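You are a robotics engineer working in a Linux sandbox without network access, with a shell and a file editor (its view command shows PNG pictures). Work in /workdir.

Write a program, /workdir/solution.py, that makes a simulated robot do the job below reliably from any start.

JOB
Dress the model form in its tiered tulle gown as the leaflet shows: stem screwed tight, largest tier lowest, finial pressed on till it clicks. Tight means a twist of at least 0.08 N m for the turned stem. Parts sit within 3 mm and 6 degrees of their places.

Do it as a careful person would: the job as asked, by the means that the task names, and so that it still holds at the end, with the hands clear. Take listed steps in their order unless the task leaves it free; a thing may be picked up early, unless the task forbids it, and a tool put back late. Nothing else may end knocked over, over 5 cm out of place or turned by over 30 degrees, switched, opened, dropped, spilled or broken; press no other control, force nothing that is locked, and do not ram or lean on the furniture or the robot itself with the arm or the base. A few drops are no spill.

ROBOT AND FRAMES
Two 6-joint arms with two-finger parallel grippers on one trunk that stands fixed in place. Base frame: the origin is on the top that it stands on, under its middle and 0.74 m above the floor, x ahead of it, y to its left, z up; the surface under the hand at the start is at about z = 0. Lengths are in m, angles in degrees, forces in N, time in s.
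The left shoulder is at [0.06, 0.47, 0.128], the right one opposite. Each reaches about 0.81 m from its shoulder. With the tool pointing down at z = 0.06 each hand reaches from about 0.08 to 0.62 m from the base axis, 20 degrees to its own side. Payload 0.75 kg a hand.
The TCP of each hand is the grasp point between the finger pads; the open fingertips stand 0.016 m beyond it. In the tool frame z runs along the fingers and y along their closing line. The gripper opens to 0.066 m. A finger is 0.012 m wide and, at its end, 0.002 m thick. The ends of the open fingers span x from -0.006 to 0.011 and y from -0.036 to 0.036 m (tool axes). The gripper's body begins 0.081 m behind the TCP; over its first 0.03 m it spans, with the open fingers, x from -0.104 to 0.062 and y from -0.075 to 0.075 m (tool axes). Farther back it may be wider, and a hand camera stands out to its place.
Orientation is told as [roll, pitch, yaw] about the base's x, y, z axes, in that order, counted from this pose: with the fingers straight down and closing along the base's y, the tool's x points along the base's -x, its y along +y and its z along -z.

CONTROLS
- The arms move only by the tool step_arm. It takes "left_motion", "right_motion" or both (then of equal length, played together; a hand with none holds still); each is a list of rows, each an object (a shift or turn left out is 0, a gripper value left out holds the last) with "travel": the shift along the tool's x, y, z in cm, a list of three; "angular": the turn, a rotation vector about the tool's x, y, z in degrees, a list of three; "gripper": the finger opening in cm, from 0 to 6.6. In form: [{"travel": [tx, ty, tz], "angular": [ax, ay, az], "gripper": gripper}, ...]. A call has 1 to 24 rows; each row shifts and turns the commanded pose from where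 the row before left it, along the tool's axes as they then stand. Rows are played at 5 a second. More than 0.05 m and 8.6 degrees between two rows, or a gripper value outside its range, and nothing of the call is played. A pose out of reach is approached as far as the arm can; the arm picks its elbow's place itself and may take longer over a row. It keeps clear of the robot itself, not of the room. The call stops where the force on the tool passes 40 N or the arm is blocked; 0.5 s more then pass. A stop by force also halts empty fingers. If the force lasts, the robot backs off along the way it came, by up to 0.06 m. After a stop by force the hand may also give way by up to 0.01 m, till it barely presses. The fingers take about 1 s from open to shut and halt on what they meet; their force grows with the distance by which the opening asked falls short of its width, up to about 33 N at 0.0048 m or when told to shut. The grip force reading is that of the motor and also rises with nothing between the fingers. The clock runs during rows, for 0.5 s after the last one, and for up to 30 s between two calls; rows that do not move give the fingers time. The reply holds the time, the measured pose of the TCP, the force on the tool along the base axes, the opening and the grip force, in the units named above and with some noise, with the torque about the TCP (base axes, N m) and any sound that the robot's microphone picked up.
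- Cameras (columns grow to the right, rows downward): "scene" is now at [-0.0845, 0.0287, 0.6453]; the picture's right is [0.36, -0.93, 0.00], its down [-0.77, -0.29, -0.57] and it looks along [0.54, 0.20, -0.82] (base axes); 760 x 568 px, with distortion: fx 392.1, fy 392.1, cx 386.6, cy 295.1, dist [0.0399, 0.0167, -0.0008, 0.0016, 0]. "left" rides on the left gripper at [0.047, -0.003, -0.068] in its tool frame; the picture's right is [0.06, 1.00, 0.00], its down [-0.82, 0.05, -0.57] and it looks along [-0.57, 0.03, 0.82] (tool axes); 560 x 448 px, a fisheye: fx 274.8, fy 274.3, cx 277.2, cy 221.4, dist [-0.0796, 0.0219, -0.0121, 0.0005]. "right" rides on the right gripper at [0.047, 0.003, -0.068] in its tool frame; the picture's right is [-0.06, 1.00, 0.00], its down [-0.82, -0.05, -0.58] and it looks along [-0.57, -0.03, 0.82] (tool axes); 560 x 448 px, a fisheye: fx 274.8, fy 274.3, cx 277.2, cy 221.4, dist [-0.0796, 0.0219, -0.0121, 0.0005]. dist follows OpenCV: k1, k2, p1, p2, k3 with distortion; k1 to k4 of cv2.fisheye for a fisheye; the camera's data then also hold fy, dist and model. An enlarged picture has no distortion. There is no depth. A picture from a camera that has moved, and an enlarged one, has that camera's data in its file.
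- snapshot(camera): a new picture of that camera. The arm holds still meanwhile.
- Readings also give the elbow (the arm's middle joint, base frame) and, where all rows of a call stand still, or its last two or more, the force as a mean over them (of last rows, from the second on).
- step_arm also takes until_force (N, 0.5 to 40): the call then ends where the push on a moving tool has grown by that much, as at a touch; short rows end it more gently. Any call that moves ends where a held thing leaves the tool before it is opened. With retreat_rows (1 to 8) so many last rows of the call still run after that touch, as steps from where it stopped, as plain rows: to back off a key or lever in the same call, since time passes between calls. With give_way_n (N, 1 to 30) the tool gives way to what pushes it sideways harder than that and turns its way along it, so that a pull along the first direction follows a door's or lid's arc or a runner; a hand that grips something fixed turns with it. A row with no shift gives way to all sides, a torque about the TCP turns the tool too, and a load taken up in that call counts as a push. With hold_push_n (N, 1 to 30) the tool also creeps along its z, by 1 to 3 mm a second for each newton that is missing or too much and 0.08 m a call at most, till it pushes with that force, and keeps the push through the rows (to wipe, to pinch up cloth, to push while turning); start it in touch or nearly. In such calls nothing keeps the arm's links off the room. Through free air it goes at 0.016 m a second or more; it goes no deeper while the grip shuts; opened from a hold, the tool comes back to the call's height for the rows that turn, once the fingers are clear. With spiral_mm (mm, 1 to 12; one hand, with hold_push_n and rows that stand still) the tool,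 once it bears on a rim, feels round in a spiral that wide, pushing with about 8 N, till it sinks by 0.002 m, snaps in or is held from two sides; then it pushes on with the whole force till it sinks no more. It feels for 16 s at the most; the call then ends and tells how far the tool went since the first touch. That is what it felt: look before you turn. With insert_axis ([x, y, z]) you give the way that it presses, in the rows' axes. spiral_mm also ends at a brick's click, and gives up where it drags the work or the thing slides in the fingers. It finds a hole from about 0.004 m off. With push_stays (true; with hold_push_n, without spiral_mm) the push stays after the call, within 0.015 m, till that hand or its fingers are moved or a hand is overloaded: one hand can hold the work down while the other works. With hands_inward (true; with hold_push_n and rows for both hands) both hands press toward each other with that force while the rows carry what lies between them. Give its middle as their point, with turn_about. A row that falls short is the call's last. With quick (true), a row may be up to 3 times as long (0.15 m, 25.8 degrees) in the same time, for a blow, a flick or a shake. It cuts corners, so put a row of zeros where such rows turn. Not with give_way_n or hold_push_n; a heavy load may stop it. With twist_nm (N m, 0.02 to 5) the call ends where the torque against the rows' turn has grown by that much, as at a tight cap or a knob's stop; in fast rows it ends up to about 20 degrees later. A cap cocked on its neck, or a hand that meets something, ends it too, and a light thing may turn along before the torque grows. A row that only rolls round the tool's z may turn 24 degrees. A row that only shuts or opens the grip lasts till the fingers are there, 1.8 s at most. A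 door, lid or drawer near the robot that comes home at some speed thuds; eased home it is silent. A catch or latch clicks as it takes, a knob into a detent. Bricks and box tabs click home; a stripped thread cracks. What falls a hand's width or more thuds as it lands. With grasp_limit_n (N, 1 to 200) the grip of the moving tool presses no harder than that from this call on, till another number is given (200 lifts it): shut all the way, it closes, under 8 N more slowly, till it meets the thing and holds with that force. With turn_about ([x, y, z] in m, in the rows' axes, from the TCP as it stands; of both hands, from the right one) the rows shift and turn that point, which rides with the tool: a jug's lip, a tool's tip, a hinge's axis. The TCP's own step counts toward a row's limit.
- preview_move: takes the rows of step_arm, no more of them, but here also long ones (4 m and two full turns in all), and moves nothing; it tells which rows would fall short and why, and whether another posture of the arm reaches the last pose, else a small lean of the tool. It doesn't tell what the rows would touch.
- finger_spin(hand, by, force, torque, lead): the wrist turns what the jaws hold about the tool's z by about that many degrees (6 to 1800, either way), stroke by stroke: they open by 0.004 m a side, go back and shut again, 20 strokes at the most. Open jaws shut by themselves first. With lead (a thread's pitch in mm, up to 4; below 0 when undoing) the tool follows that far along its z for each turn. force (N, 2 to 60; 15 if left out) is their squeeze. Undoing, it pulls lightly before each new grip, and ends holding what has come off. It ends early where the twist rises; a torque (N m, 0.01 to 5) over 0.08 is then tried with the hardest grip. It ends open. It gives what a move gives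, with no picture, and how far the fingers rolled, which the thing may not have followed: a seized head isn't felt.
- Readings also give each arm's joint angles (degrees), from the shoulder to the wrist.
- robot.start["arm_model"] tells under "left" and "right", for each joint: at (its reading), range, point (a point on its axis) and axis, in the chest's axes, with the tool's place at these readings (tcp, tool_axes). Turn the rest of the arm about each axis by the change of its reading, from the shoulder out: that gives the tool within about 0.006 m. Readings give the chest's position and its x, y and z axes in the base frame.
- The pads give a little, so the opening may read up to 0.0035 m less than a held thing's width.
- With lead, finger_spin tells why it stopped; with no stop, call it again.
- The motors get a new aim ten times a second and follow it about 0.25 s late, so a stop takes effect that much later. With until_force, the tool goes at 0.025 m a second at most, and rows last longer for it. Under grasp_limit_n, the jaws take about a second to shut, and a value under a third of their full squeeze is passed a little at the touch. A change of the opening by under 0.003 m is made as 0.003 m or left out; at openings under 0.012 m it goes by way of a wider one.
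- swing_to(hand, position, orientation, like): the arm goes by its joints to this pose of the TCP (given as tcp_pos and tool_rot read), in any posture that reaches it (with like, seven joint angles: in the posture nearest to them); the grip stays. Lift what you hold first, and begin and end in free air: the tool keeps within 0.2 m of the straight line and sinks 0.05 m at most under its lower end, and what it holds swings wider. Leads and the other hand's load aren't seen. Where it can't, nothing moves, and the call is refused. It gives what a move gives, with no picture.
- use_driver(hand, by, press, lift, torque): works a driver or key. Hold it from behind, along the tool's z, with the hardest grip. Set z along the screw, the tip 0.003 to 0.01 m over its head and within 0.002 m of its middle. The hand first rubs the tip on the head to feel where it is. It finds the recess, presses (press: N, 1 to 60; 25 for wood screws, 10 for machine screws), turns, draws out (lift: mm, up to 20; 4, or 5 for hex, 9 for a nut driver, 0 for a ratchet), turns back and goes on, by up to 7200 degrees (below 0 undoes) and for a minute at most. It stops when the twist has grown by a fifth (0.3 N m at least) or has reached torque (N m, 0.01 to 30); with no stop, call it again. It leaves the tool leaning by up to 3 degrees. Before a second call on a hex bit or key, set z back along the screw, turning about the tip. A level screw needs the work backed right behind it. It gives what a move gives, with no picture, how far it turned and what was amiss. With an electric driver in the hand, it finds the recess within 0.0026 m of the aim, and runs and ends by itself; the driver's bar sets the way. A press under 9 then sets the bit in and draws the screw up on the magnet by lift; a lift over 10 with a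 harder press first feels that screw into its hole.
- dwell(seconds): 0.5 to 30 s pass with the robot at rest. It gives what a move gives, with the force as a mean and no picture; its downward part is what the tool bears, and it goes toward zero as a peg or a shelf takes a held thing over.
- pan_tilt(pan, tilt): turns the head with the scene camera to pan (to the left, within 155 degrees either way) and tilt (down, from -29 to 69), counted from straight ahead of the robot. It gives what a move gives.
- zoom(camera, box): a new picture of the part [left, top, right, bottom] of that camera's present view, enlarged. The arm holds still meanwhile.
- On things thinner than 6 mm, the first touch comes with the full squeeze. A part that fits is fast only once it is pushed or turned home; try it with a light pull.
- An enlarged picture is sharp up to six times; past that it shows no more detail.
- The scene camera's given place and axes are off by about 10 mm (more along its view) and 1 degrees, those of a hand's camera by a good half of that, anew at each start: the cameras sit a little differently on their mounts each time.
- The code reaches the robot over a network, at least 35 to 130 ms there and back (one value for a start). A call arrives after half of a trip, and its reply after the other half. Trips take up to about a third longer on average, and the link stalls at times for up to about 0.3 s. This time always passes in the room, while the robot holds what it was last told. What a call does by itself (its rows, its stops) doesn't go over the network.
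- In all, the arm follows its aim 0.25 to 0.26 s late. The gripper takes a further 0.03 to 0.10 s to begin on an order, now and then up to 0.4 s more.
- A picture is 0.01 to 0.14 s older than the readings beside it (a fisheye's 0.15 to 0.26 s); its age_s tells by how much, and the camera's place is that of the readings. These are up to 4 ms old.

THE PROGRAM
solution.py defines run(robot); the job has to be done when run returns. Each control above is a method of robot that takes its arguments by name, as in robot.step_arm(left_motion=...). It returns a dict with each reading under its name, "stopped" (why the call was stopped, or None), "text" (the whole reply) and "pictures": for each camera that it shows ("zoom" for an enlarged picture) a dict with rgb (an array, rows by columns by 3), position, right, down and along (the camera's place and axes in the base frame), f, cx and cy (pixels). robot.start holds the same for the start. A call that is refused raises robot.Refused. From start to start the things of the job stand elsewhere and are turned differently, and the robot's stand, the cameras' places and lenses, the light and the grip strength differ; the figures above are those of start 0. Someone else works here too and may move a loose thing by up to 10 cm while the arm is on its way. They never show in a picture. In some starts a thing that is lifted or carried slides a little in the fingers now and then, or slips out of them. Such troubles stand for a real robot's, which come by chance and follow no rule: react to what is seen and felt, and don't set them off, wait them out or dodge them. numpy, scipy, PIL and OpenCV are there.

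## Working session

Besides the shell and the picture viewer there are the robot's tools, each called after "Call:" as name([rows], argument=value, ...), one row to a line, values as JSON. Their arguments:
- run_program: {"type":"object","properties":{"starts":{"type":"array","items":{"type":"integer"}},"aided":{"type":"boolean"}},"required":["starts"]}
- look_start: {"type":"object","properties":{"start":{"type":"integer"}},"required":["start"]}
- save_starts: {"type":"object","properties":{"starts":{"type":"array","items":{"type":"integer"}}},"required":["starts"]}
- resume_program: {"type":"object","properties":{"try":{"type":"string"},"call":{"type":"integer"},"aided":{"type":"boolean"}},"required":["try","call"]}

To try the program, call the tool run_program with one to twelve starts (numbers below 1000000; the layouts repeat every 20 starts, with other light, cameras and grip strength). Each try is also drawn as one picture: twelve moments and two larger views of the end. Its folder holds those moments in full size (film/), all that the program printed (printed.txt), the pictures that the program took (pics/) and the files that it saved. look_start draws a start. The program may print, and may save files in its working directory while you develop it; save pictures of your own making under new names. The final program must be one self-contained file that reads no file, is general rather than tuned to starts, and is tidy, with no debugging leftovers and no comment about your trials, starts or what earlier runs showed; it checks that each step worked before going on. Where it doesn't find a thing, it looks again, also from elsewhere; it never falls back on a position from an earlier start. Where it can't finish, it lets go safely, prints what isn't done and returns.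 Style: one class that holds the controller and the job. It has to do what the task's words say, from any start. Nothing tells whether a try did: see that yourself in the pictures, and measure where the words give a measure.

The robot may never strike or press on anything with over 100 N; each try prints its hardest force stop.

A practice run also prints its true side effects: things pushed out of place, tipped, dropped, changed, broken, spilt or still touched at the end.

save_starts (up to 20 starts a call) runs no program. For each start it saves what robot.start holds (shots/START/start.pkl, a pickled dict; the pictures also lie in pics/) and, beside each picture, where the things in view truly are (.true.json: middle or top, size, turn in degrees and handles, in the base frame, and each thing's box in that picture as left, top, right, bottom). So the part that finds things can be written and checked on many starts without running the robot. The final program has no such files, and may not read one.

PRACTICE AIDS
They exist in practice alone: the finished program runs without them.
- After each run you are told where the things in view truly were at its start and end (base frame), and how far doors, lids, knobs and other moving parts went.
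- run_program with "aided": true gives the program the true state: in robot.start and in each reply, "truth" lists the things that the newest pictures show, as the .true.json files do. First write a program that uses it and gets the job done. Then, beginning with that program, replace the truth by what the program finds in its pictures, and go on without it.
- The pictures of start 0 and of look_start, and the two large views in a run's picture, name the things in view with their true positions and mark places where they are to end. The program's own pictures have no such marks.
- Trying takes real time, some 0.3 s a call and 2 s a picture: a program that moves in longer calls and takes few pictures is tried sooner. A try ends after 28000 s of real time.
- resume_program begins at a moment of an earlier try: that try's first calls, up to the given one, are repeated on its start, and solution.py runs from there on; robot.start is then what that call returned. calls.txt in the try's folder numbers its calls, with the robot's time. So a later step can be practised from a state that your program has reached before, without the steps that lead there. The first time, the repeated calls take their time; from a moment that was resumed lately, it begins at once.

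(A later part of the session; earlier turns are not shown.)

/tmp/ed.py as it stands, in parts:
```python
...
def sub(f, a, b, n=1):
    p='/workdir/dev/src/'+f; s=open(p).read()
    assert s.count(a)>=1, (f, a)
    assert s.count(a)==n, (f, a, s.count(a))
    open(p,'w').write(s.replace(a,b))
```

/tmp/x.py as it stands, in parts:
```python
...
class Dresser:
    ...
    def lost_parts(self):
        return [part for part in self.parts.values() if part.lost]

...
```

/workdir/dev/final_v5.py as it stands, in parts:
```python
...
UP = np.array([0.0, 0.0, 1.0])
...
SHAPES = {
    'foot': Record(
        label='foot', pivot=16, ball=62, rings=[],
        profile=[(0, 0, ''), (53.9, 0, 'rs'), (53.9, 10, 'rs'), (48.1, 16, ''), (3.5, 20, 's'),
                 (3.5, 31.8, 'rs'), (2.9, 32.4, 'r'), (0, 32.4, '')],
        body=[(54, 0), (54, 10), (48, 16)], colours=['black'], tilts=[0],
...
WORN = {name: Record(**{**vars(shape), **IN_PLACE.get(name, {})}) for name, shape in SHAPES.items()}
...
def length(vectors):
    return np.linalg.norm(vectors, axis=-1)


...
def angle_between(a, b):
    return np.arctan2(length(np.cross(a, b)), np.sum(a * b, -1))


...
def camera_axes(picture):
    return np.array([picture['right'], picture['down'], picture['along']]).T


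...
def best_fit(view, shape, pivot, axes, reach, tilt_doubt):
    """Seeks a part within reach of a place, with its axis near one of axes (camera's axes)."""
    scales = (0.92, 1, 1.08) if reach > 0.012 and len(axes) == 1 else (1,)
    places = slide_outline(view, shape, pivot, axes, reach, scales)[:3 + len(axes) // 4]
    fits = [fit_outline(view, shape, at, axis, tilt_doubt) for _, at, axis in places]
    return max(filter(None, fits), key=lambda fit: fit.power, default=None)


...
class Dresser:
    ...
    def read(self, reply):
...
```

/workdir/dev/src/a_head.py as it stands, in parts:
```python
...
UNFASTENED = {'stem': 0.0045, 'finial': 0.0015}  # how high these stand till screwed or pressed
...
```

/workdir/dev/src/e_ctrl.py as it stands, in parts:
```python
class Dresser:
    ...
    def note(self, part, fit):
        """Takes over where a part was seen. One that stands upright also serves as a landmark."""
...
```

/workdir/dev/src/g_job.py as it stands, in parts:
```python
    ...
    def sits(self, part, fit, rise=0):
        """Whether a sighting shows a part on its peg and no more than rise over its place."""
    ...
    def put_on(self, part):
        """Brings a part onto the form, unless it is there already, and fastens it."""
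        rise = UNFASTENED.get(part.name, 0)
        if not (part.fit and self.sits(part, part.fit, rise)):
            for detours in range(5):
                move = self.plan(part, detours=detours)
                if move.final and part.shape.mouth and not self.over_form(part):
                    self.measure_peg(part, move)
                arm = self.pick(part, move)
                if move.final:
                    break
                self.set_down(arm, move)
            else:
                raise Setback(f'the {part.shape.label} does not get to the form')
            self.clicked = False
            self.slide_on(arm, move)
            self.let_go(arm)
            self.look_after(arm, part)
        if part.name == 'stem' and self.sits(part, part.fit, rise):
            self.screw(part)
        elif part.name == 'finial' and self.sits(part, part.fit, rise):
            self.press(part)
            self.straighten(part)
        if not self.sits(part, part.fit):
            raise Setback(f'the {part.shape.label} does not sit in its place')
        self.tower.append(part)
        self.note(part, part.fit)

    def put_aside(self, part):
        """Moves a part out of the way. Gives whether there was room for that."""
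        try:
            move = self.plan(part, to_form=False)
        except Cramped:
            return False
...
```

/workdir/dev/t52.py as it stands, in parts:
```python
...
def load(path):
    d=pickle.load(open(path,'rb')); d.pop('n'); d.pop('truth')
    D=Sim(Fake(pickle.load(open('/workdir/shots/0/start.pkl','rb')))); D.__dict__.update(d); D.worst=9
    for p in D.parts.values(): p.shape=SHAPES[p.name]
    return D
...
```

View /workdir/runs/080_start285/film.png

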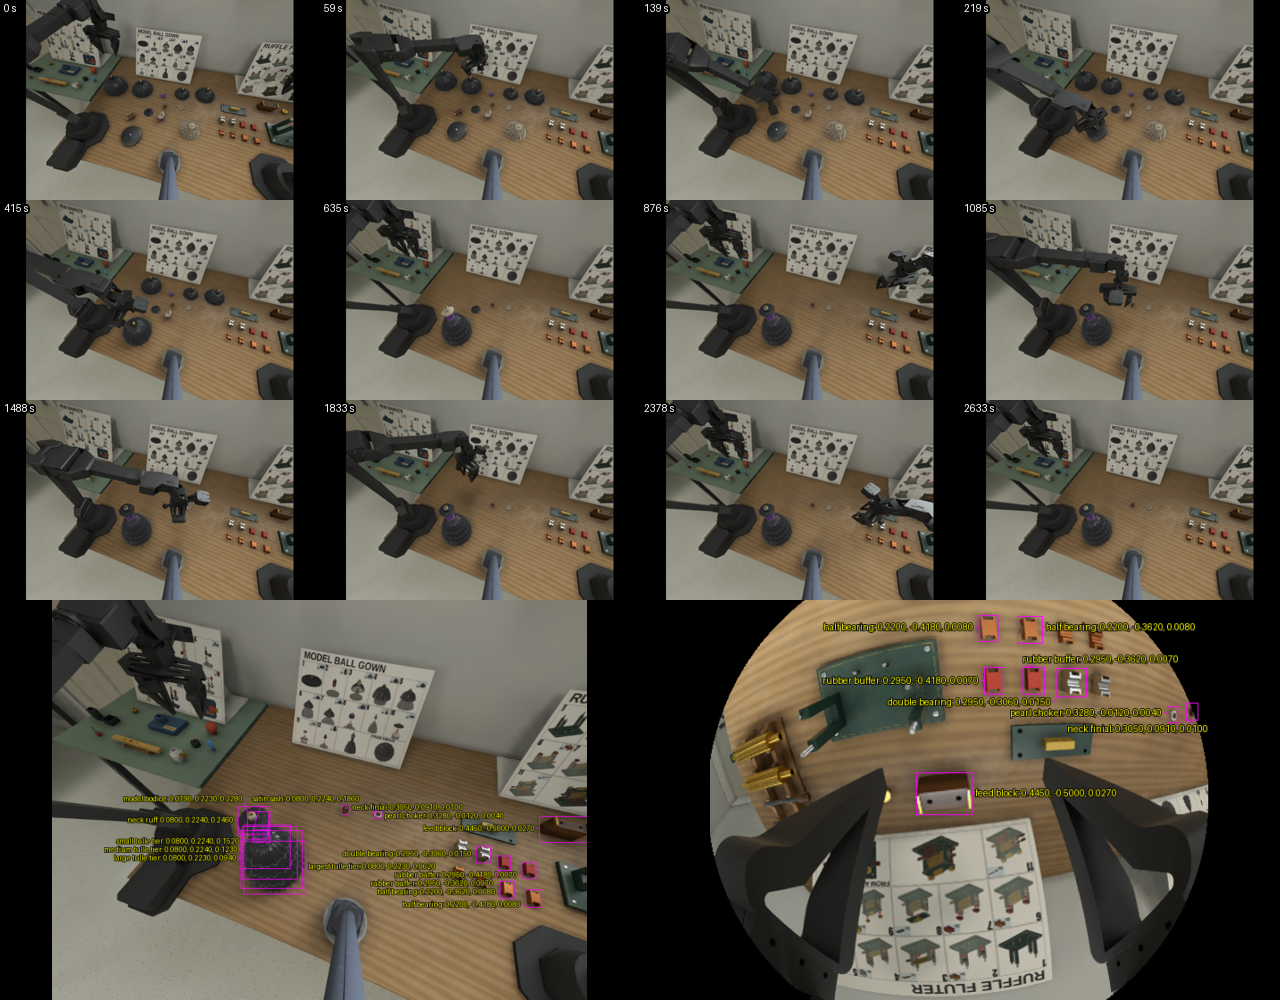

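```bash
cd /workdir; cat dev/src/e_ctrl.py
```

```text
class Dresser:
    """The controller of both arms and the job that it does."""

    def __init__(self, robot):
        self.robot = robot
        self.arms = {side: Record(side=side, sag=np.zeros(6), load=None, calibrated=False,
                                  adrift=False, snags=[]) for side in SHOULDER}
        self.clicked, self.looks = False, 0
        self.read(robot.start)
        self.lenses = dict(robot.start['pictures'])
        for side, arm in self.arms.items():
            arm.aim = arm.joints
            tcp, axes, _, _ = arm_chain(arm.joints)
            arm.camera_place = undo(axes, self.lenses[side]['position'] - SHOULDER[side] - tcp)
            arm.camera_axes = axes.T @ camera_axes(self.lenses[side])
        self.errors = {camera: np.zeros(18) for camera in DOUBT}
        self.sightings, self.marks, self.tower = [], [], []
        self.ground = self.area = None  # what the parts covered at first, and along with now
        self.parts = {name: Record(name=name, shape=shape, pivot=TABLE_MIDDLE, axis=UP, lost=True,
                                   mark=None, fit=None, refuted=[])
                      for name, shape in SHAPES.items()}

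    # ------------------------------------------------------------------------------ readings
    def read(self, reply):
        for side, arm in self.arms.items():
            axes = euler('xyz', *np.radians(reply[side + '_tool_rot'])) @ TOOL_DOWN
            arm.joints = arm_joints(reply[side + '_tcp_pos'] - SHOULDER[side], axes)
            arm.width = reply[side + '_grip_width']
        sounds = reply.get('text', '').partition('heard:')[2]
        self.clicked |= 'snap' in sounds or 'click' in sounds
        return reply

    def tool_pose(self, side, joints=None, errors=None):
        """Where a tool truly is at these readings, or now."""
        joints = self.arms[side].joints if joints is None else joints
        errors = self.errors[side] if errors is None else errors
        tcp, axes, _, _ = arm_chain(joints + errors[:6])
        tilt = spin(errors[9:12])
        return SHOULDER[side] + errors[6:9] + apply(tilt, tcp), tilt @ axes

    def joints_for(self, side, tcp, axes):
        """The readings at which a tool truly has this pose."""
        errors = self.errors[side]
        tilt = spin(errors[9:12])
        from_shoulder = undo(tilt, tcp - SHOULDER[side] - errors[6:9])
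        return arm_joints(from_shoulder, tilt.T @ axes) - errors[:6]

    def camera_reading(self, camera, picture):
        """Six numbers that tell where the robot takes a camera to be."""
        place, axes = np.array(picture['position']), camera_axes(picture)
        if camera == 'scene':
            return np.r_[place, Rotation.from_matrix(axes).as_rotvec()]
        arm = self.arms[camera]
        tool = axes @ arm.camera_axes.T
        return arm_joints(place - tool @ arm.camera_place - SHOULDER[camera], tool)

    def camera_pose(self, camera, reading=None, errors=None):
        """Where a camera truly is at a reading, or now."""
        errors = self.errors[camera] if errors is None else errors
        if camera == 'scene':
            if reading is None:
                reading = self.camera_reading(camera, self.lenses[camera])
            place, axes = reading[..., :3], spin(reading[..., 3:])
        else:
            arm = self.arms[camera]
            tcp, tool = self.tool_pose(camera, reading, errors)
            place, axes = tcp + tool @ arm.camera_place, tool @ arm.camera_axes
        return place + axes @ errors[12:15], axes @ spin(errors[15:])

    # ------------------------------------------------------------------------------ calibration
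    def misfit(self, camera, seen, errors, marks):
        """By how many standard deviations a camera's sightings miss their upright landmarks."""
        place, axes = self.camera_pose(camera, seen.reading, errors)
        miss = undo(axes, marks - place) - seen.pivot
        tilt = undo(seen.across, np.cross(seen.axis, axes[:, 2]))
        return apply(seen.weights, np.c_[miss, tilt])

    def calibrate(self):
        """Finds the robot's errors and the landmarks' places that best explain all sightings."""
        first_mark = 18 * len(DOUBT)
        doubt = np.concatenate([DOUBT[camera] * DOUBT_UNITS + 1e-7 for camera in DOUBT]
                               + [[1, 1, mark.doubt] for mark in self.marks])
        state = np.concatenate(list(self.errors.values()) + [mark.place for mark in self.marks])
        expected = np.r_[np.zeros(first_mark), state[first_mark:]]
        expected[first_mark + 2::3] = [mark.height for mark in self.marks]
        groups = []
        for index, camera in enumerate(DOUBT):
            fits = [vars(fit) for fit in self.sightings if fit.camera == camera]
            if fits:
                keys = ('reading', 'pivot', 'axis', 'across', 'weights', 'mark')
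                seen = Record(**{key: np.array([fit[key] for fit in fits]) for key in keys})
                own = np.tile(18 * index + np.arange(18), (len(fits), 1))
                columns = np.c_[own, first_mark + 3 * seen.mark[:, None] + [0, 1, 2]]
                groups.append((camera, seen, columns))
        for tolerance in (1e5, 1e3, 100, 15, 15):
            normal, pull = np.diag(doubt ** -2.0), (expected - state) / doubt ** 2
            for camera, seen, columns in groups:
                nudged = state[columns] + np.vstack([np.zeros(21), 1e-6 * np.eye(21)])[:, None]
                misses = np.array([self.misfit(camera, seen, x[0, :18], x[:, 18:]) for x in nudged])
                slopes = np.moveaxis(misses[1:] - misses[0], 0, 1) / 1e-6
                trust = 1 / (1 + np.sum(misses[0] ** 2, 1) / tolerance)
                for at, slope, miss, weight in zip(columns, slopes, misses[0], trust):
                    normal[np.ix_(at, at)] += weight * slope @ slope.T
                    pull[at] -= weight * slope @ miss
            state = state + np.linalg.solve(normal, pull)
        self.errors = dict(zip(DOUBT, state[:first_mark].reshape(-1, 18)))
        for mark, place in zip(self.marks, state[first_mark:].reshape(-1, 3)):
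            mark.place = place
        for part in self.parts.values():
            if part.mark is not None:
                part.pivot, part.axis = self.marks[part.mark].place, UP
            elif part.fit is not None:
                part.pivot, part.axis = self.resting_pose(part, part.fit)

    def seen_pose(self, fit):
        """The pivot and axis of a fitted outline in the base frame."""
        place, axes = self.camera_pose(fit.camera, fit.reading)
        return place + axes @ fit.pivot, axes @ fit.axis

    def level(self, part, axis):
        """The height that a part's pivot has on the form or, if it isn't there, on the table."""
        return self.home(part)[2] if part in self.tower else resting_height(part.shape, axis)

    def land(self, part, eye, rays, level):
        """Where rays come down to a part's level. A loose part may have fallen on the foot."""
        low, high = (eye + rays * (z - eye[2]) / rays[..., 2:] for z in (level, level + FOOT_TOP))
        if not self.tower or part in self.tower:
            return low
        return np.where(length((high - self.tower[0].pivot)[..., :2])[..., None] < 0.048, high, low)

    def resting_pose(self, part, fit):
        """The same as seen_pose, but the head camera takes the distance from the part's level."""
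        pivot, axis = self.seen_pose(fit)
        if fit.camera != 'scene':
            return pivot, axis
        axis = UP if axis[2] > np.cos(15 * DEG) else axis
        eye, _ = self.camera_pose(fit.camera, fit.reading)
        return self.land(part, eye, pivot - eye, self.level(part, axis)), axis

    def note(self, part, fit):
        """Takes over where a part was seen. One that stands upright also serves as a landmark."""
        pivot, axis = self.resting_pose(part, fit)
        height = self.level(part, UP)
        standing = axis[2] > np.cos(15 * DEG)
        if all(arm.calibrated for arm in self.arms.values()):
            standing &= abs(pivot[2] - height) < 0.005
            if length(pivot - part.pivot) > 0.004:
                part.mark = None
        if part.lost or not standing:
            part.mark = None
        part.fit, part.lost = fit, False
        if standing:
            if part.mark is None:
                part.mark = len(self.marks)
                doubt = 0.0005 if part in self.tower[1:] else 0.0002
                self.marks.append(Record(place=pivot, height=height, doubt=doubt))
            fit.mark = part.mark
            fit.across, fit.weights = fit_weights(fit)
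            self.sightings.append(fit)
        self.calibrate()

    # ------------------------------------------------------------------------------ looking
    def view(self, camera, point, radius):
        """An enlarged picture of a ball, or None if that camera doesn't see it."""
        place, axes = self.camera_pose(camera)
        lens, local = self.lenses[camera], undo(axes, point - place)
        size = np.array(lens['rgb'].shape[1::-1])
        middle = lens_pixel(lens, local)
        if local[2] < 0.03 or (middle < 15).any() or (middle > size - 15).any():
            return None
        across = align(UP, unit(local))[:, :2].T * radius
        half = np.max([abs(lens_pixel(lens, local + way) - middle) for way in across], 0)
        half = size * np.clip((half / size).max(), 1 / 12, 0.49)
        middle = np.clip(middle, half, size - half)
        box = np.r_[middle - half, middle + half].astype(int).tolist()
        picture = self.robot.zoom(camera=camera, box=box)['pictures']['zoom']
        rgb, reading = picture['rgb'], self.camera_reading(camera, picture)
        place, axes = self.camera_pose(camera, reading)
        return Record(camera=camera, reading=reading, place=place, axes=axes, f=picture['f'],
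                      centre=np.array([picture['cx'], picture['cy']]), rgb=rgb, blurred={},
                      fields={}, size=np.array(rgb.shape[1::-1]), tone=np.log(rgb + np.float32(25)))

    def fit_in(self, view, shape, pivot, axes, reach, tilt_doubt):
        """Seeks a part in a view, within reach of a place and with its axis near one of axes."""
        axes = np.atleast_2d(axes)
        if abs(axes[:, 2].mean()) < 0.5:
            shape = LYING.get(shape.label, shape)
        fit = best_fit(view, shape, (pivot - view.place) @ view.axes, axes @ view.axes, reach,
                       tilt_doubt)
        if fit:
            fit.camera, fit.reading = view.camera, view.reading
        return fit

    def sight(self, camera, shape, pivot, axis, reach=0.008, tilt_doubt=0.05):
        """Measures a part that should be near a pose. None if it isn't there."""
        for search in [reach] + [0.005] * (reach > 0.025):
            view = self.view(camera, pivot, shape.ball / 1000 + search)
            fit = view and self.fit_in(view, shape, pivot, axis, search, tilt_doubt)
            if not fit or fit.power < 0.27:
                return None
            pivot, axis = self.seen_pose(fit)
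        if (shape.mouth and camera != 'scene' and self.arms[camera].calibrated
                and pivot[2] < resting_height(shape, axis) - 0.007):
            return None  # the tiers have the same hub, and this one is a smaller tier's
        return fit if fit.power > 0.33 and lightness_agrees(view, shape, fit) else None

    # ------------------------------------------------------------------------------ room
    def obstacles(self, but=()):
        """Cylinders around the robot's body and the parts that stand about."""
        held = [arm.load.part for arm in self.arms.values() if arm.load]
        cylinders = list(BODY)
        for part in self.parts.values():
            if not part.lost and part not in [*held, *but]:
                cylinders += hull_cylinders(part.shape, part.pivot, part.axis)
        return cylinders

    def outside(self, points):
        """How far points lie outside the area of the parts."""
        sides = self.area.equations
        return (points[..., :2] @ sides[:, :2].T + sides[:, 2]).max(-1)

    def clearance(self, side, joints, points, cylinders):
        """For each posture, how near the arm and these points (tool axes) come to anything.
        Outside the parts' area low things may stand, and behind it tall ones."""
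        tcp, axes = self.tool_pose(side, joints)
        _, _, wrist, elbow = arm_chain(joints)
        hand = tcp[:, None] + np.einsum('nij,pj->npi', axes, points)
        links = [elbow * share for share in (0.5, 0.75)]
        links += [elbow + (wrist - elbow) * share for share in np.linspace(0, 1, 7)]
        links = SHOULDER[side] + np.stack(links, 1)
        x, z = hand[..., 0], hand[..., 2]
        room = [gap(hand, cylinders), np.where(points[:, 2] < -0.02, z, z + 0.02)]
        if self.area:
            room += [np.maximum(0.04 - self.outside(hand), z - 0.055),
                     np.maximum(self.area.max_bound[0] + 0.025 + 0.2 * z - x, z - 0.3)]
        return np.minimum(np.min(room, (0, 2)), gap(links, cylinders).min(1) - 0.04)

    def permitted(self, arm, tcp, axes):
        """Whether the robot lets a hand come down to a pose, and a little nearer to its base."""
        tcp = tcp + 0.004 * unit((SHOULDER[arm.side] - tcp) * LEVEL)
        way = self.joints_for(arm.side, tcp + np.linspace(0.06, -0.002, 4)[:, None] * UP, axes)
        if base_distance(way).min() > BASE_ZONE:
            return True
        rows = motion_rows(np.vstack([np.linspace(arm.aim, way[0], 4), way[1:]]))
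        return 'body' not in self.robot.preview_move(**{arm.side + '_motion': rows})['text']

    # ------------------------------------------------------------------------------ moving
    def send(self, arm, rows, **options):
        """Has an arm play rows. Gives the reply; a stop raises a Setback."""
        reply = self.read(self.robot.step_arm(**{arm.side + '_motion': rows}, **options))
        if reply['stopped'] or 'out of reach' in reply['text']:
            arm.aim, arm.adrift = arm.joints, True
            raise Setback(f"the {arm.side} arm stopped: {reply['stopped'] or 'out of reach'}")
        return reply

    def play(self, arm, path, grip=None, rest=0):
        """Commands a path of joint angles. Gives the last reply."""
        knots = np.array([arm.aim, *path])
        fine = np.vstack([np.linspace(a, b, 8, endpoint=False) for a, b in zip(knots, knots[1:])]
                         + [knots[-1:]])
        shifts, turns = pose_steps(fine)
        effort = np.r_[0, np.cumsum(np.maximum(length(shifts) / 0.035, length(turns) / 7.5))]
        stops = np.linspace(0, effort[-1], int(effort[-1]) + 2)
        aims = np.stack([np.interp(stops, effort, joint) for joint in fine.T], 1)
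        rows = motion_rows(aims) + [{'travel': [0, 0, 0]}] * rest
        if grip is not None:
            rows[0]['gripper'] = 100 * grip
        for first in range(0, len(rows), 24):
            reply = self.send(arm, rows[first:first + 24])
        arm.aim = aims[-1]
        return reply

    @staticmethod
    def friction(joints):
        """By how much each joint trails its command when it moves back and when it moves on."""
        tcp, _, wrist, elbow = arm_chain(joints)
        outward = np.array([np.cos(joints[0]), np.sin(joints[0]), 0])
        load = (0.68 * elbow + 0.65 * wrist + 0.32 * tcp) @ outward
        return (np.array([-0.18, -0.1 - 3.2 * load, -0.35, -0.15, -0.22, -0.18]) * DEG,
                np.array([0.18, 0.45, 0.35, 0.15, 0.22, 0.18]) * DEG)

    def follow(self, arm, path, **options):
        """Moves along a path of joint angles, commanding as far ahead as friction asks for."""
        lag, before, aims = arm.aim - arm.joints - arm.sag, arm.joints, []
        for last, goal in zip([before, *path], path):
            lag = np.clip(lag + LEAD * (goal - last), *self.friction(goal))
            aims.append(goal + arm.sag + lag)
        reply = self.play(arm, aims, **options)
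        back, on = self.friction(arm.joints)
        way = path[-1] - (path[-2] if len(path) > 1 else before)
        moved = (abs(arm.joints - before) > 0.15 * DEG) & (abs(way) > 0.1 * DEG)
        lag = arm.aim - arm.joints
        arm.sag = np.where(moved, lag - np.where(way > 0, on, back),
                           np.clip(arm.sag, lag - on, lag - back))
        return reply

    def line(self, arm, tcp, axes):
        """Joint angles along the straight way to a pose."""
        start, start_axes = self.tool_pose(arm.side)
        share = np.linspace(0, 1, int(length(tcp - start) / 0.02) + 2)[1:, None]
        turns = spin(share * Rotation.from_matrix(axes @ start_axes.T).as_rotvec())
        path = self.joints_for(arm.side, start + share * (tcp - start), turns @ start_axes)
        if joint_room(path).min() < -4 * DEG:
            raise Setback(f'the {arm.side} arm does not reach')
        return path

    def settle(self, arm, tcp, axes, within):
        """Brings the fingertips that near to a pose, or to rest over what they meet before."""
        for attempt in range(12):
            now, now_axes = self.tool_pose(arm.side)
            miss = now - tcp + PINCH * (now_axes - axes)[:, 2]
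            if length(miss * [1, 1, 0.7]) < within * max(1, attempt / 4):
                return
            sag, reply = arm.sag, self.follow(arm, self.line(arm, tcp, axes), rest=2)
            over = self.tool_pose(arm.side)[0][2] - tcp[2]
            if reply[arm.side + '_mean force'][2] > TOUCH and over > 0.0005:
                arm.sag, tcp = sag, tcp + (over + 0.0007) * UP
                self.follow(arm, self.line(arm, tcp, axes), rest=2)

    def shift(self, arm, way, **options):
        tcp, axes = self.tool_pose(arm.side)
        return self.follow(arm, self.line(arm, tcp + way, axes), **options)

    def rise(self, side, joints, level):
        """Joint angles straight up to a level; where the arm runs out, up from the shoulder."""
        tcp, axes = self.tool_pose(side, joints)
        path, straight = [joints], True
        for height in np.arange(0.02, level - tcp[2] + 0.015, 0.02):
            goal = self.joints_for(side, tcp + height * UP, axes)
            straight = straight and joint_room(goal) > -2 * DEG
            path.append(goal if straight else path[-1] - [0, 0.045, 0, 0, 0, 0])

    def route(self, arm, start, goal, points):
        """The room that a way between two postures leaves, and that way: up as far as needed,
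        across, and down."""
        cylinders, best = self.obstacles(), None
        wanted = 0.03 if arm.calibrated else 0.06
        for level in np.arange(0.04, 0.47, 0.03):
            up, down = self.rise(arm.side, start, level), self.rise(arm.side, goal, level)
            count = int(abs(down[-1] - up[-1]).max() / (5 * DEG)) + 8
            across = np.linspace(up[-1], down[-1], count)
            gaps = [self.clearance(arm.side, leg, points, cylinders) for leg in (up, across, down)]
            room = min(gaps[1].min(), *(leg.min() + max(wanted - leg[0], 0) for leg in gaps[::2]))
            if best is None or room > best[0] + 0.002:
                best = room, [*up[1:], *down[::-1]]
            if room > wanted - 0.003:
                break
        return best

    def travel(self, arm, goal, **options):
        """Goes to a posture; by way of the parked one if there is no room otherwise."""
        points = hand_points(max(arm.width, options.get('grip', 0)))
        if arm.load:
            load = arm.load
            points = np.vstack([points, hull_points(load.part.shape, load.pivot, load.axis)])
        for stops in ([arm.joints, goal], [arm.joints, PARKED[arm.side], goal]):
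            rooms, paths = zip(*(self.route(arm, a, b, points) for a, b in zip(stops, stops[1:])))
            if min(rooms) > 0.005:
                self.follow(arm, sum(paths, []), rest=2, **options)
                return
        arm.snags += [goal, goal]
        raise Setback(f'the {arm.side} arm finds no free way')

    def swing(self, arm, aim):
        """Commands a posture outright, whatever the arm's command was before."""
        tcp, axes, _, _ = arm_chain(aim)
        turn = Rotation.from_matrix(axes @ TOOL_DOWN).as_euler('xyz', degrees=True)
        mirror = -1 if arm.side == 'left' else 1
        like = np.insert(aim / DEG * [mirror, 1, 1, mirror, 1, mirror], 2, 0)
        self.read(self.robot.swing_to(hand=arm.side, position=(SHOULDER[arm.side] + tcp).tolist(),
                                      orientation=turn.tolist(), like=like.tolist()))
        arm.aim, arm.adrift = aim, False

    @staticmethod
    def from_parked(arm):
        return abs(arm.joints - PARKED[arm.side]).max()

    def park(self, arm):
        if self.from_parked(arm) > 4 * DEG:
            self.travel(arm, PARKED[arm.side])

    def park_both(self):
        for arm in sorted(self.arms.values(), key=self.from_parked, reverse=True):
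            self.park(arm)

    def use(self, side):
        """Clears the way for one arm."""
        self.park(self.arms['right' if side == 'left' else 'left'])
        return self.arms[side]

    def viewpoints(self, arm, point, distance):
        """Postures with room to spare from which a hand's camera looks at a point."""
        heading, lean = np.meshgrid(np.arange(24) * 15 * DEG, np.array([-15, 0, 15, 30]) * DEG)
        axes = tool_axes(heading.ravel(), lean.ravel())
        tcp = point - distance * unit(axes[..., 2] - 0.2 * axes[..., 0])
        joints = self.joints_for(arm.side, tcp, axes)
        joints = joints[(joint_room(joints) > 8 * DEG) & (base_distance(joints) > BASE_ZONE)]
        if len(joints) == 0:
            return joints
        room = self.clearance(arm.side, joints, hand_points(WIDE_OPEN), self.obstacles())
        return joints[room > (0.025 if arm.calibrated else 0.05)]

    def in_open_view(self, side, point):
        """Whether a point lies in the half of a hand's picture that the fingers leave free."""
        place, axes = self.camera_pose(side)
        local = undo(axes, point - place)
        return local[1] < -0.05 * local[2] and abs(local[0]) < local[2] < 0.35

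    def calibrate_arm(self, arm):
        """Looks at the big parts from postures as different as can be."""
        marks = [part for part in self.parts.values()
                 if part.shape.hull[0][0] > 50 and part.mark is not None and not part.lost]
        options = [(part, joints) for part in marks if part.name != 'foot'
                   for joints in self.viewpoints(arm, part.pivot, 0.1)
                   if abs(joints[5]) < 110 * DEG and abs(joints[3]) < 60 * DEG]
        postures, seen, weights = [], {}, np.array([1.5, 1, 1, 1, 1.5, 0.5])
        for _ in range(10):
            if not options or len(postures) == 6:
                break
            choices = np.array([joints for _, joints in options])
            merit = -posture_cost(choices)
            if postures:
                merit = length((choices[:, None] - postures) * weights).min(1)
            part, joints = options[merit.argmax()]
            self.travel(arm, joints, grip=WIDE_OPEN)
            near = [other for other in marks if other is part
                    or self.in_open_view(arm.side, other.pivot)]
            for other in sorted(near, key=lambda other: length(other.pivot - part.pivot))[:3]:
                reach = (0.06, 0.045, 0.03, 0.02)[min(len(postures), 3)]
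                fit = self.sight(arm.side, other.shape, other.pivot, UP, reach, 0.1)
                if fit:
                    self.note(other, fit)
                    seen[other.name] = other
                if other is part and fit:
                    postures.append(joints)
                elif other is part:
                    options = [option for option in options if option[0] is not part]
        self.park(arm)
        for part in seen.values():
            if not self.sight('scene', part.shape, part.pivot, UP, 0.004):
                self.sightings = [fit for fit in self.sightings
                                  if fit.camera != arm.side or fit.mark != part.mark]
        self.calibrate()
        arm.calibrated = True
```

```bash
cd /workdir; R=runs/080_start285; awk '$2>640 && $2<780' $R/calls.txt | tr '\n' ';' | cut -c1-2500; echo; ls $R/pics | sed -n '1,6p'; ls $R/pics | grep png | wc -l; grep -n "ruff\|OVERTURNED\|WORN\|FLAT" dev/src/a_head.py dev/src/b_geom.py dev/src/c_vision.py
```

```text
754 640.6 s step_arm;755 641.9 s step_arm;756 643.0 s step_arm;757 644.2 s step_arm;758 645.5 s step_arm;759 646.9 s step_arm;760 646.9 s zoom;761 651.6 s step_arm;762 652.7 s dwell;763 653.4 s swing_to;764 655.0 s step_arm;765 658.8 s step_arm;766 662.5 s step_arm;767 662.6 s zoom;768 664.6 s step_arm;769 664.7 s zoom;770 664.8 s zoom;771 666.5 s step_arm;772 666.5 s zoom;773 668.1 s step_arm;774 668.2 s zoom;775 668.3 s zoom;776 672.1 s step_arm;777 672.2 s zoom;778 672.3 s zoom;779 672.4 s zoom;780 672.4 s zoom;781 672.5 s zoom;782 672.5 s zoom;783 672.6 s zoom;784 674.4 s zoom;785 677.9 s step_arm;786 677.9 s zoom;787 679.5 s zoom;788 684.7 s step_arm;789 684.7 s zoom;790 687.8 s step_arm;791 692.8 s step_arm;792 692.8 s zoom;793 698.0 s step_arm;794 703.3 s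 step_arm;795 704.6 s step_arm;796 704.7 s zoom;797 709.2 s step_arm;798 709.2 s zoom;799 709.9 s zoom;800 710.1 s zoom;801 713.0 s step_arm;802 713.0 s zoom;803 718.3 s step_arm;804 718.4 s zoom;805 721.5 s step_arm;806 726.2 s step_arm;807 726.3 s zoom;808 731.2 s step_arm;809 736.5 s step_arm;810 737.9 s step_arm;811 737.9 s zoom;812 742.4 s step_arm;813 742.5 s zoom;814 744.6 s step_arm;815 744.7 s zoom;816 747.4 s step_arm;817 747.4 s zoom;818 750.4 s step_arm;819 750.5 s zoom;820 750.6 s zoom;821 753.5 s step_arm;822 753.5 s zoom;823 755.2 s step_arm;824 755.3 s zoom;825 757.4 s step_arm;826 757.5 s zoom;827 760.4 s step_arm;828 760.4 s zoom;829 762.3 s step_arm;830 766.3 s step_arm;831 766.3 s zoom;832 771.9 s step_arm;833 773.1 s step_arm;834 773.1 s zoom;835 777.0 s step_arm;836 779.8 s step_arm;837 779.8 s zoom;

000_left.json
000_left.png
000_right.json
000_right.png
000_scene.json
000_scene.png
714
dev/src/a_head.py:123:    'ruff': Record(
dev/src/a_head.py:124:        label='neck ruff', pivot=7, ball=22, rings=[],
dev/src/a_head.py:143:# pin show through ruff and choker. probes: a ring on the part and one on the pale neck. The first
dev/src/a_head.py:149:    'ruff': dict(
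dev/src/a_head.py:159:WORN = {name: Record(**{**vars(shape), **IN_PLACE.get(name, {})}) for name, shape in SHAPES.items()}
dev/src/a_head.py:164:# The ruff with its frill on top. Let go on its edge with the tilt TIPPING, it tips right side up.
dev/src/a_head.py:165:OVERTURNED = Record(**{**vars(SHAPES['ruff']), **dict(
dev/src/a_head.py:168:FLAT = ('ruff', 'choker')
```

```bash
cd /workdir; R=runs/080_start285; sed -n 118,193p dev/src/a_head.py; python3 - <<'EOF'
import os,cv2,numpy as np,glob
R='/workdir/runs/080_start285'
calls=[l.split() for l in open(R+'/calls.txt')]
fs=sorted(glob.glob(R+'/pics/*.png'))
print([os.path.basename(f) for f in fs[:8]], [os.path.basename(f) for f in fs[-3:]])
z=[int(c[0]) for c in calls if c[3] in('zoom','snapshot')]
print(len(z))
fs=[f for f in fs if not os.path.basename(f).startswith('000')]
fs.sort(key=lambda f:int(os.path.basename(f).split('_')[0]))
m=dict(zip(z,fs))
ims=[]
for n in [760,767,769,770,772,774,775,777,786,787,789,792]:
    im=cv2.imread(m[n]); im=(255*(im/255.)**0.7).astype('u1'); im=cv2.resize(im,(400,320)); cv2.putText(im,f'{n} {os.path.basename(m[n])}',(4,16),0,0.5,(0,255,255),1); ims.append(im)
cv2.imwrite('/tmp/m285.png',np.vstack([np.hstack(ims[i:i+4]) for i in (0,4,8)]))
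EOF
```

```text
                 (6.25, 72.1, 'r'), (2.93, 72.1, 'rs'), (2.93, 79.05, 'rs'), (2, 80, 'r'),
                 (0, 80, '')],
        body=[(16, 0), (22, 42), (7.5, 71), (3, 80)], colours=['purple', 'pale'],
        tilts=[0, 79, 110], hull=[(26, 50), (8, 80)],
        grip=61, width=15, leans=WIDE, mouth=0, base=188, slide=12),
    'ruff': Record(
        label='neck ruff', pivot=7, ball=22, rings=[],
        profile=[(7.88, 0, 'rs'), (27, 0, ''), (12.05, 3.5, 'rs'), (12.05, 11, 'r'),
                 (7.88, 11, 'r'), (7.88, 0, '')],
        body=[(28, 0), (12, 11)], colours=['black'], tilts=[0],
        hull=[(29, 4), (12, 11)], grip=7.5, width=24, leans=NARROW, mouth=0, base=240.7, slide=19),
    'choker': Record(
        label='pearl choker', pivot=4, ball=20, rings=[],
        profile=[(7.9, 0, 'rs'), (11.6, 0, ''), (11.6, 5, ''), (9.65, 8.1, 'r'), (7.9, 8.1, 'r'),
                 (7.9, 0, '')],
        body=[(11.5, 2), (11.5, 6), (9.5, 0)], colours=['pale'], tilts=[0],
        hull=[(12, 8)], grip=3.5, width=23, leans=NARROW, mouth=0, base=251.3, slide=8.7),
    'finial': Record(
        label='finial', pivot=13, ball=21, rings=[],
        profile=[(0, 8, ''), (3.28, 8, ''), (3.28, 0, 'r'), (9.44, 0, 'rs'), (9.88, 1.1, 's'),
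                 (9.88, 12, 'rs'), (4.9, 15, 'rs'), (4.9, 16, 'rs'), (7.41, 20, 'rs'),
                 (4.9, 24.5, 'r'), (0, 26, '')],
        body=[(10, 0), (10, 12), (7.4, 20), (4.9, 24.5)], colours=['brown'], tilts=[90, 0],
        hull=[(10, 26)], grip=7.5, width=20, leans=MEDIUM, mouth=0, base=260, slide=8)}
# How parts look in their places. From near by, the foot's gold line shows, and the neck and its
# pin show through ruff and choker. probes: a ring on the part and one on the pale neck. The first
# counts as black where it is darker than the second by dark, which tells what part is there.
IN_PLACE = {
    'foot': dict(
        profile=[(0, 0, ''), (53.9, 0, 'rs'), (53.9, 10, 'rs'), (48.1, 15.2, ''), (0, 20, '')],
        rings=[(46.85, 15.6)]),
    'ruff': dict(
        profile=[(0, 0, ''), (27, 0, ''), (12.1, 3.2, 'rs'), (12.1, 11, 'r'), (7.88, 11, 'r'),
                 (7.5, 11, 's'), (7.5, 18.1, 'rs'), (6.25, 19.2, 'r'), (2.9, 19.2, 'rs'),
                 (2.9, 26.1, 'rs'), (2, 27.1, 'r'), (0, 27.1, '')],
        probes=[(12, 6.5), (5, 19.2)], dark=0.55),
    'choker': dict(
        profile=[(0, -11, ''), (27, -11, ''), (12.15, -7.5, 'rs'), (12.15, 0.5, 'r'),
                 (11.6, 0.6, ''), (11.6, 5, ''), (9.62, 8.1, 'r'), (7.8, 8.1, 'r'), (6.25, 8.7, ''),
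                 (2.88, 8.7, 'rs'), (2.88, 15.6, 'rs'), (2, 16.66, 'r'), (0, 16.66, '')],
        probes=[(10, 7.5), (5, 8.7)], dark=0.15)}
WORN = {name: Record(**{**vars(shape), **IN_PLACE.get(name, {})}) for name, shape in SHAPES.items()}
# The bodice isn't round, but it lies on its front or back and then shows its full width.
LYING = {'bodice': Record(**{**vars(SHAPES['bodice']), 'profile': [
    *SHAPES['bodice'].profile[:3], (16, 0, 'rs'), (18.2, 10, 's'), (21.1, 20, 's'), (23.8, 30, 's'),
    (26.2, 41, ''), *SHAPES['bodice'].profile[5:]]})}
# The ruff with its frill on top. Let go on its edge with the tilt TIPPING, it tips right side up.
OVERTURNED = Record(**{**vars(SHAPES['ruff']), **dict(
    body=[(12, 0), (28, 9)], hull=[(29, 11)], grip=7.5, width=55, leans=WIDE)})
TIPPING = 110 * DEG
FLAT = ('ruff', 'choker')
UNFASTENED = {'stem': 0.0045, 'finial': 0.0015}  # how high these stand till screwed or pressed
FINIAL_KNOB = Record(height=24, width=0.02, beyond=0.008)  # a grasp that clears its shoulder
FOOT_TOP = 0.0175
HEM = 0.08
THREAD_LEAD = 0.0015
TIGHT, FIRM = 0.135, 0.18  # the least and the wanted twist as read (N m); 0.025 of it is friction
# Middle and spread of lightness, red over green and blue over green (logarithms), against wood.
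COLOURS = {'wood': ((0, 0, 0), (0.25, 0.04, 0.05)),
           'shade': ((-0.35, -0.03, 0.05), (0.2, 0.035, 0.05)),
           'black': ((-0.42, -0.18, 0.245), (0.3, 0.05, 0.06)),
           'brown': ((-0.42, 0.09, 0.04), (0.22, 0.055, 0.08)),
           'pale': ((0.4, -0.12, 0.12), (0.25, 0.05, 0.06)),
           'purple': ((-0.1, 0.08, 0.65), (0.35, 0.11, 0.17))}
# The stretch of table that is searched: its middle and half its size.
TABLE_MIDDLE, TABLE_REACH = np.array([0.28, 0.18, 0.02]), np.array([0.28, 0.5])


class Setback(Exception):
    """A step did not work out."""


class Cramped(Setback):
    """No hand can get at a part."""


['000_left.png', '000_right.png', '000_scene.png', '004_scene.png', '005_zoom.png', '006_zoom.png', '007_zoom.png', '008_zoom.png'] ['991_zoom.png', '994_zoom.png', '997_zoom.png']
711
```

View /tmp/m285.png

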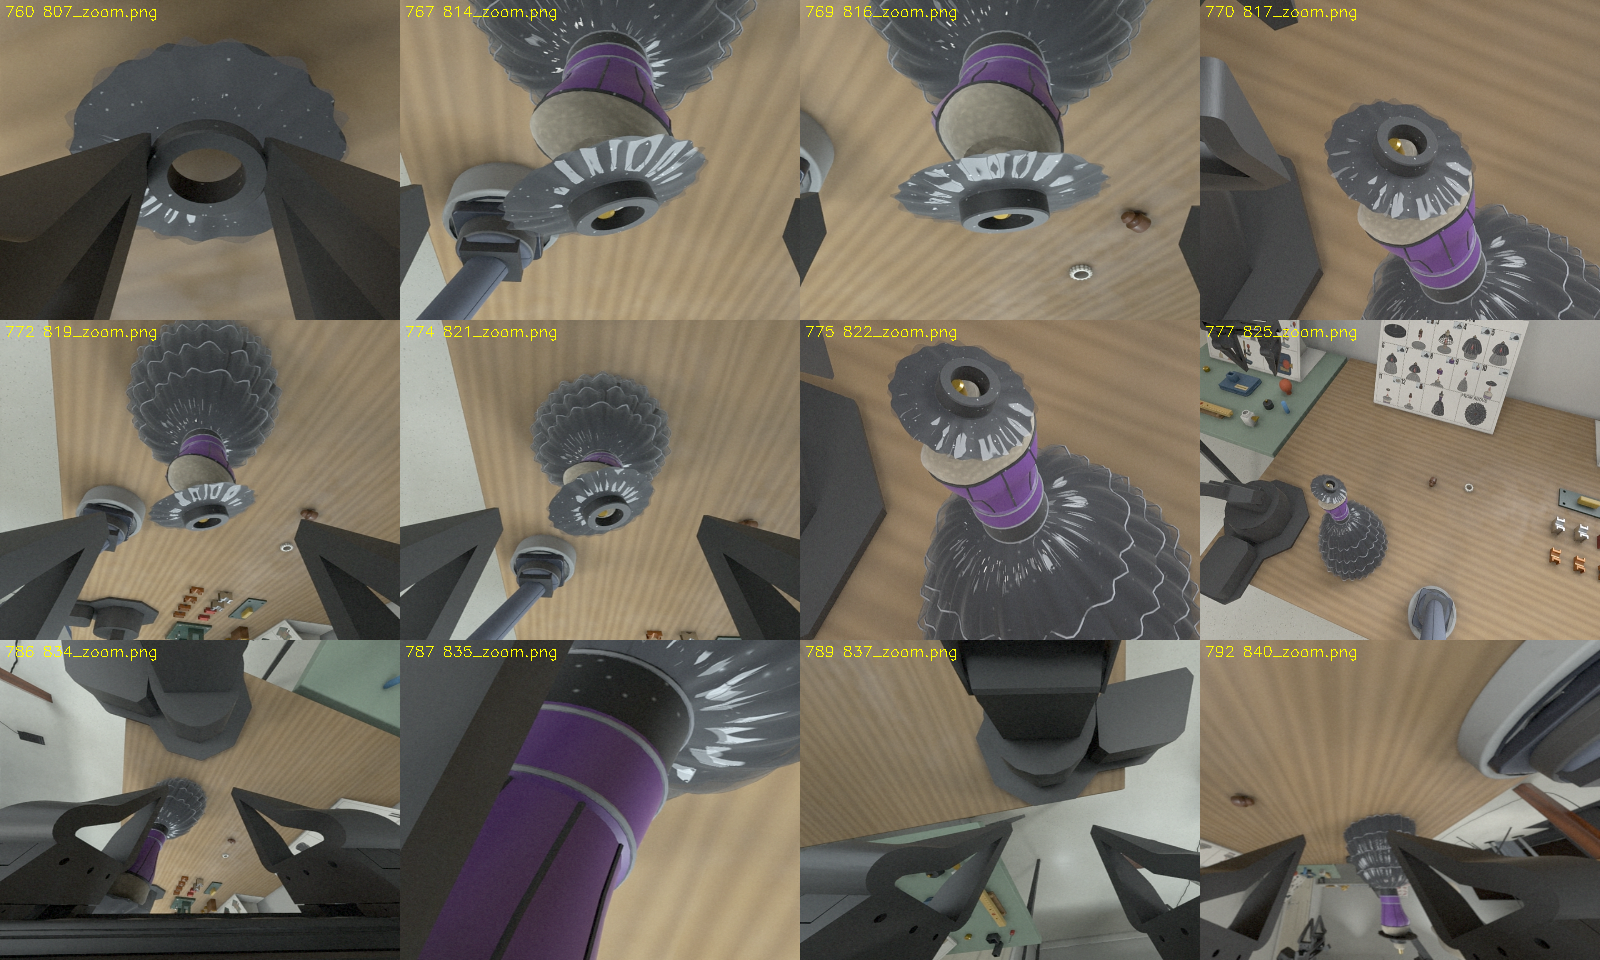

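```bash
cd /workdir; cat > /tmp/p285.py <<'EOF'
import os,cv2,numpy as np,glob,json,sys
exec(open('/workdir/dev/final_v5.py').read())
R='/workdir/runs/080_start285'
fs=sorted(glob.glob(R+'/pics/*_zoom.png'),key=lambda f:int(os.path.basename(f).split('_')[0]))
print(json.load(open(R+'/pics/814_zoom.json')))
top=np.array([0.08,0.224,0.25]); out=[]
for f in fs:
    n=int(os.path.basename(f).split('_')[0])
    if n<810: continue
    j=json.load(open(f[:-3]+'json')); p=np.array(j['position']); ax=camera_axes(j); l=(top-p)@ax
    if l[2]>0 and length(l)<0.19 and length(l[:2])/l[2]<0.3: out.append((n,f))
print([n for n,f in out])
ims=[]
for n,f in out[:12]:
    im=cv2.imread(f); im=(255*(im/255.)**0.7).astype('u1'); im=cv2.resize(im,(300,240)); cv2.putText(im,f'{n}',(4,16),0,0.5,(0,255,255),1); ims.append(im)
while len(ims)%4: ims.append(ims[0]*0)
cv2.imwrite('/tmp/m285.png',np.vstack([np.hstack(ims[i:i+4]) for i in range(0,len(ims),4)]))
for n,f in out[:12]:
    j=json.load(open(f[:-3]+'json')); rgb=cv2.imread(f)[...,::-1].copy()
    v=Record(place=np.array(j['position']),axes=camera_axes(j),f=j['f'],centre=np.array([j['cx'],j['cy']]),rgb=rgb,blurred={},fields={},size=np.array(rgb.shape[1::-1]),tone=np.log(rgb+np.float32(25)))
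    s=''
    for tag,sh,z in (('loose',SHAPES['ruff'],0.262),('worn',WORN['ruff'],0.2477),('bodice',WORN['bodice'],(188+WORN['bodice'].pivot)/1000)):
        fit=best_fit(v,sh,(np.r_[top[:2],z]-v.place)@v.axes,UP[None]@v.axes,0.02,0.2)
        s+=f' | {tag} '+(f'{fit.power:.2f} {np.round(1000*(v.place+v.axes@fit.pivot))} {np.degrees(angle_between(v.axes@fit.axis,UP)):.0f}' if fit else 'none')
    print(n,s)
EOF
OMP_NUM_THREADS=1 python3 /tmp/p285.py
```

```text
{'position': [0.0796, 0.3234, 0.3725], 'right': [0.999, 0.028, -0.0346], 'down': [0.0446, -0.6568, 0.7528], 'along': [-0.0016, -0.7537, -0.6573], 'f': 750.2, 'cx': 287.7, 'cy': 477.5, 'age_s': 0.213}
[814, 816, 819, 821, 1182, 1184]
814  | loose 0.24 [ 80. 227. 257.] 10 | worn 0.24 [ 98. 220. 222.] 7 | bodice 0.23 [ 82. 231. 246.] 1
816  | loose 0.28 [ 80. 230. 259.] 6 | worn 0.23 [ 72. 234. 230.] 4 | bodice 0.30 [ 79. 230. 248.] 3
819  | loose 0.32 [ 81. 226. 255.] 1 | worn 0.28 [ 86. 215. 236.] 6 | bodice 0.33 [ 74. 227. 226.] 3
821  | loose 0.50 [ 80. 230. 262.] 14 | worn 0.32 [ 80. 227. 252.] 6 | bodice 0.30 [ 80. 223. 249.] 2
1182  | loose 0.40 [ 78. 230. 245.] 4 | worn 0.56 [ 78. 229. 244.] 2 | bodice 0.49 [ 78. 229. 250.] 3
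1184  | loose none | worn 0.53 [ 78. 226. 242.] 2 | bodice 0.44 [ 78. 228. 260.] 6
```

View /tmp/m285.png

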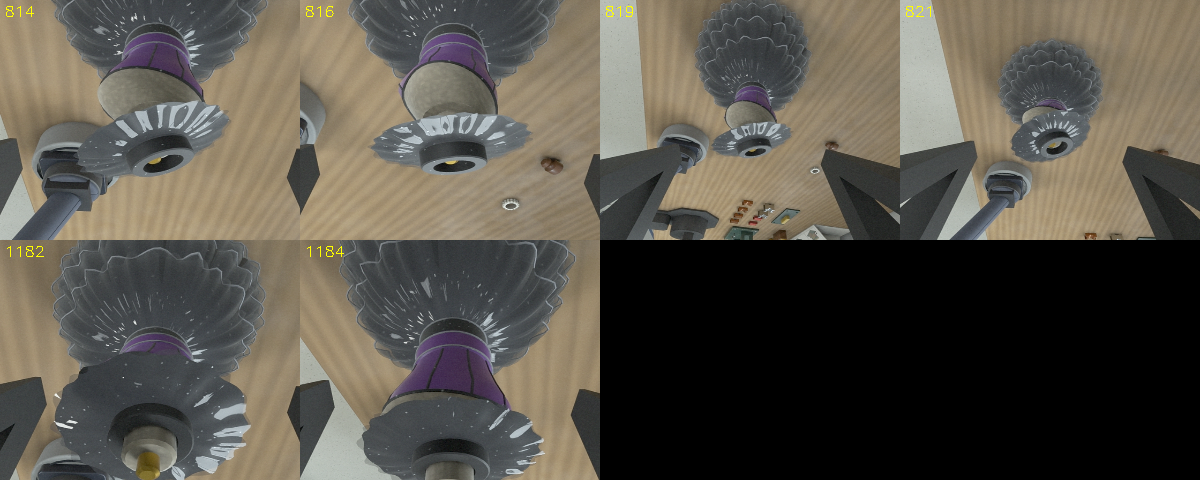

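```bash
cd /workdir; python3 - <<'EOF'
exec(open('/tmp/ed.py').read())
sub('g_job.py' if False else '/workdir/dev/src/g_job.py', """            self.tower.append(part)
            return
        for other in self.lost_parts():
""", """            self.tower.append(part)
            return
        if part.name not in UNFASTENED and not part.lost and part.fit and self.sits(part, part.fit):
            self.tower.append(part)  # it is on already, and a lost part may be on top of it
            self.note(part, part.fit)
            return
        for other in self.lost_parts():
""", 1)
EOF
diff dev/src_bak14/g_job.py dev/src/g_job.py; cat /tmp/ed.py; for s in 283 284 286 288; do echo $s; tail -75 runs/080_start$s/calls.txt | awk '{printf "%s", ($4=="zoom"?"Z":($4=="step_arm"?".":"?"))}'; echo; done; grep -h "DONE finial\|DONE stem" runs/076_start*/dev.log | cut -c1-100
```

```text
import re
def sub(f, a, b, n=1):
    p='/workdir/dev/src/'+f; s=open(p).read()
    assert s.count(a)>=1, (f, a)
    assert s.count(a)==n, (f, a, s.count(a))
    open(p,'w').write(s.replace(a,b))
283
???????.Z.....Z..Z....Z?????.Z........Z.ZZ...........Z.Z...............Z?..
284
??????????????.Z.....Z.Z....Z.Z....Z.ZZ..........Z.Z...................Z?..
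286
....Z.Z...............Z.Z..............Z.Z...............Z.Z...........Z?..
288
.Z..ZZ...........Z.ZZZ??????????.Z....Z..ZZ...........Z.Z..............Z?..
[411 t=405] DONE stem [328.7  37.3  46.4] None
[804 t=884] DONE finial [327.   35.9 273.1] None
[399 t=380] DONE stem [307.4  99.6  46.4] None
[789 t=848] DONE finial [306.6 100.2 273.4] None
[672 t=398] DONE stem [306.2  98.1  46.3] None
[1117 t=920] DONE finial [305.3  99.  273.3] None
[464 t=304] DONE stem [352.4 101.9  46.5] None
[892 t=795] DONE finial [351.8 102.2 273.4] None
[267 t=297] DONE stem [296.2  83.8  46.3] None
[643 t=761] DONE finial [295.3  84.  273.4] None
[412 t=366] DONE stem [319.   68.8  46.3] None
[956 t=939] DONE finial [318.3  68.3 273.4] None
[287 t=320] DONE stem [284.1  59.5  46.4] None
[892 t=872] DONE finial [282.9  59.6 273.2] None
[350 t=367] DONE stem [288.2  70.5  46.2] None
[691 t=818] DONE finial [287.2  70.6 273.3] None
[460 t=337] DONE stem [324.7  72.2  46.3] None
[979 t=858] DONE finial [324.4  72.7 273.3] None
[519 t=332] DONE stem [ 85.1 224.8  46.2] None
[907 t=840] DONE finial [ 83.9 225.3 273.4] None
[369 t=281] DONE stem [327.4 114.5  46.3] None
[884 t=761] DONE finial [326.8 114.5 273.5] None
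[266 t=302] DONE stem [316.   21.   46.4] None
[758 t=857] DONE finial [317.9  23.6 273.3] NoneTraceback (most recent call last):
  File "<stdin>", line 2, in <module>
  File "<string>", line 3, in sub
FileNotFoundError: [Errno 2] No such file or directory: '/workdir/dev/src//workdir/dev/src/g_job.py'
```

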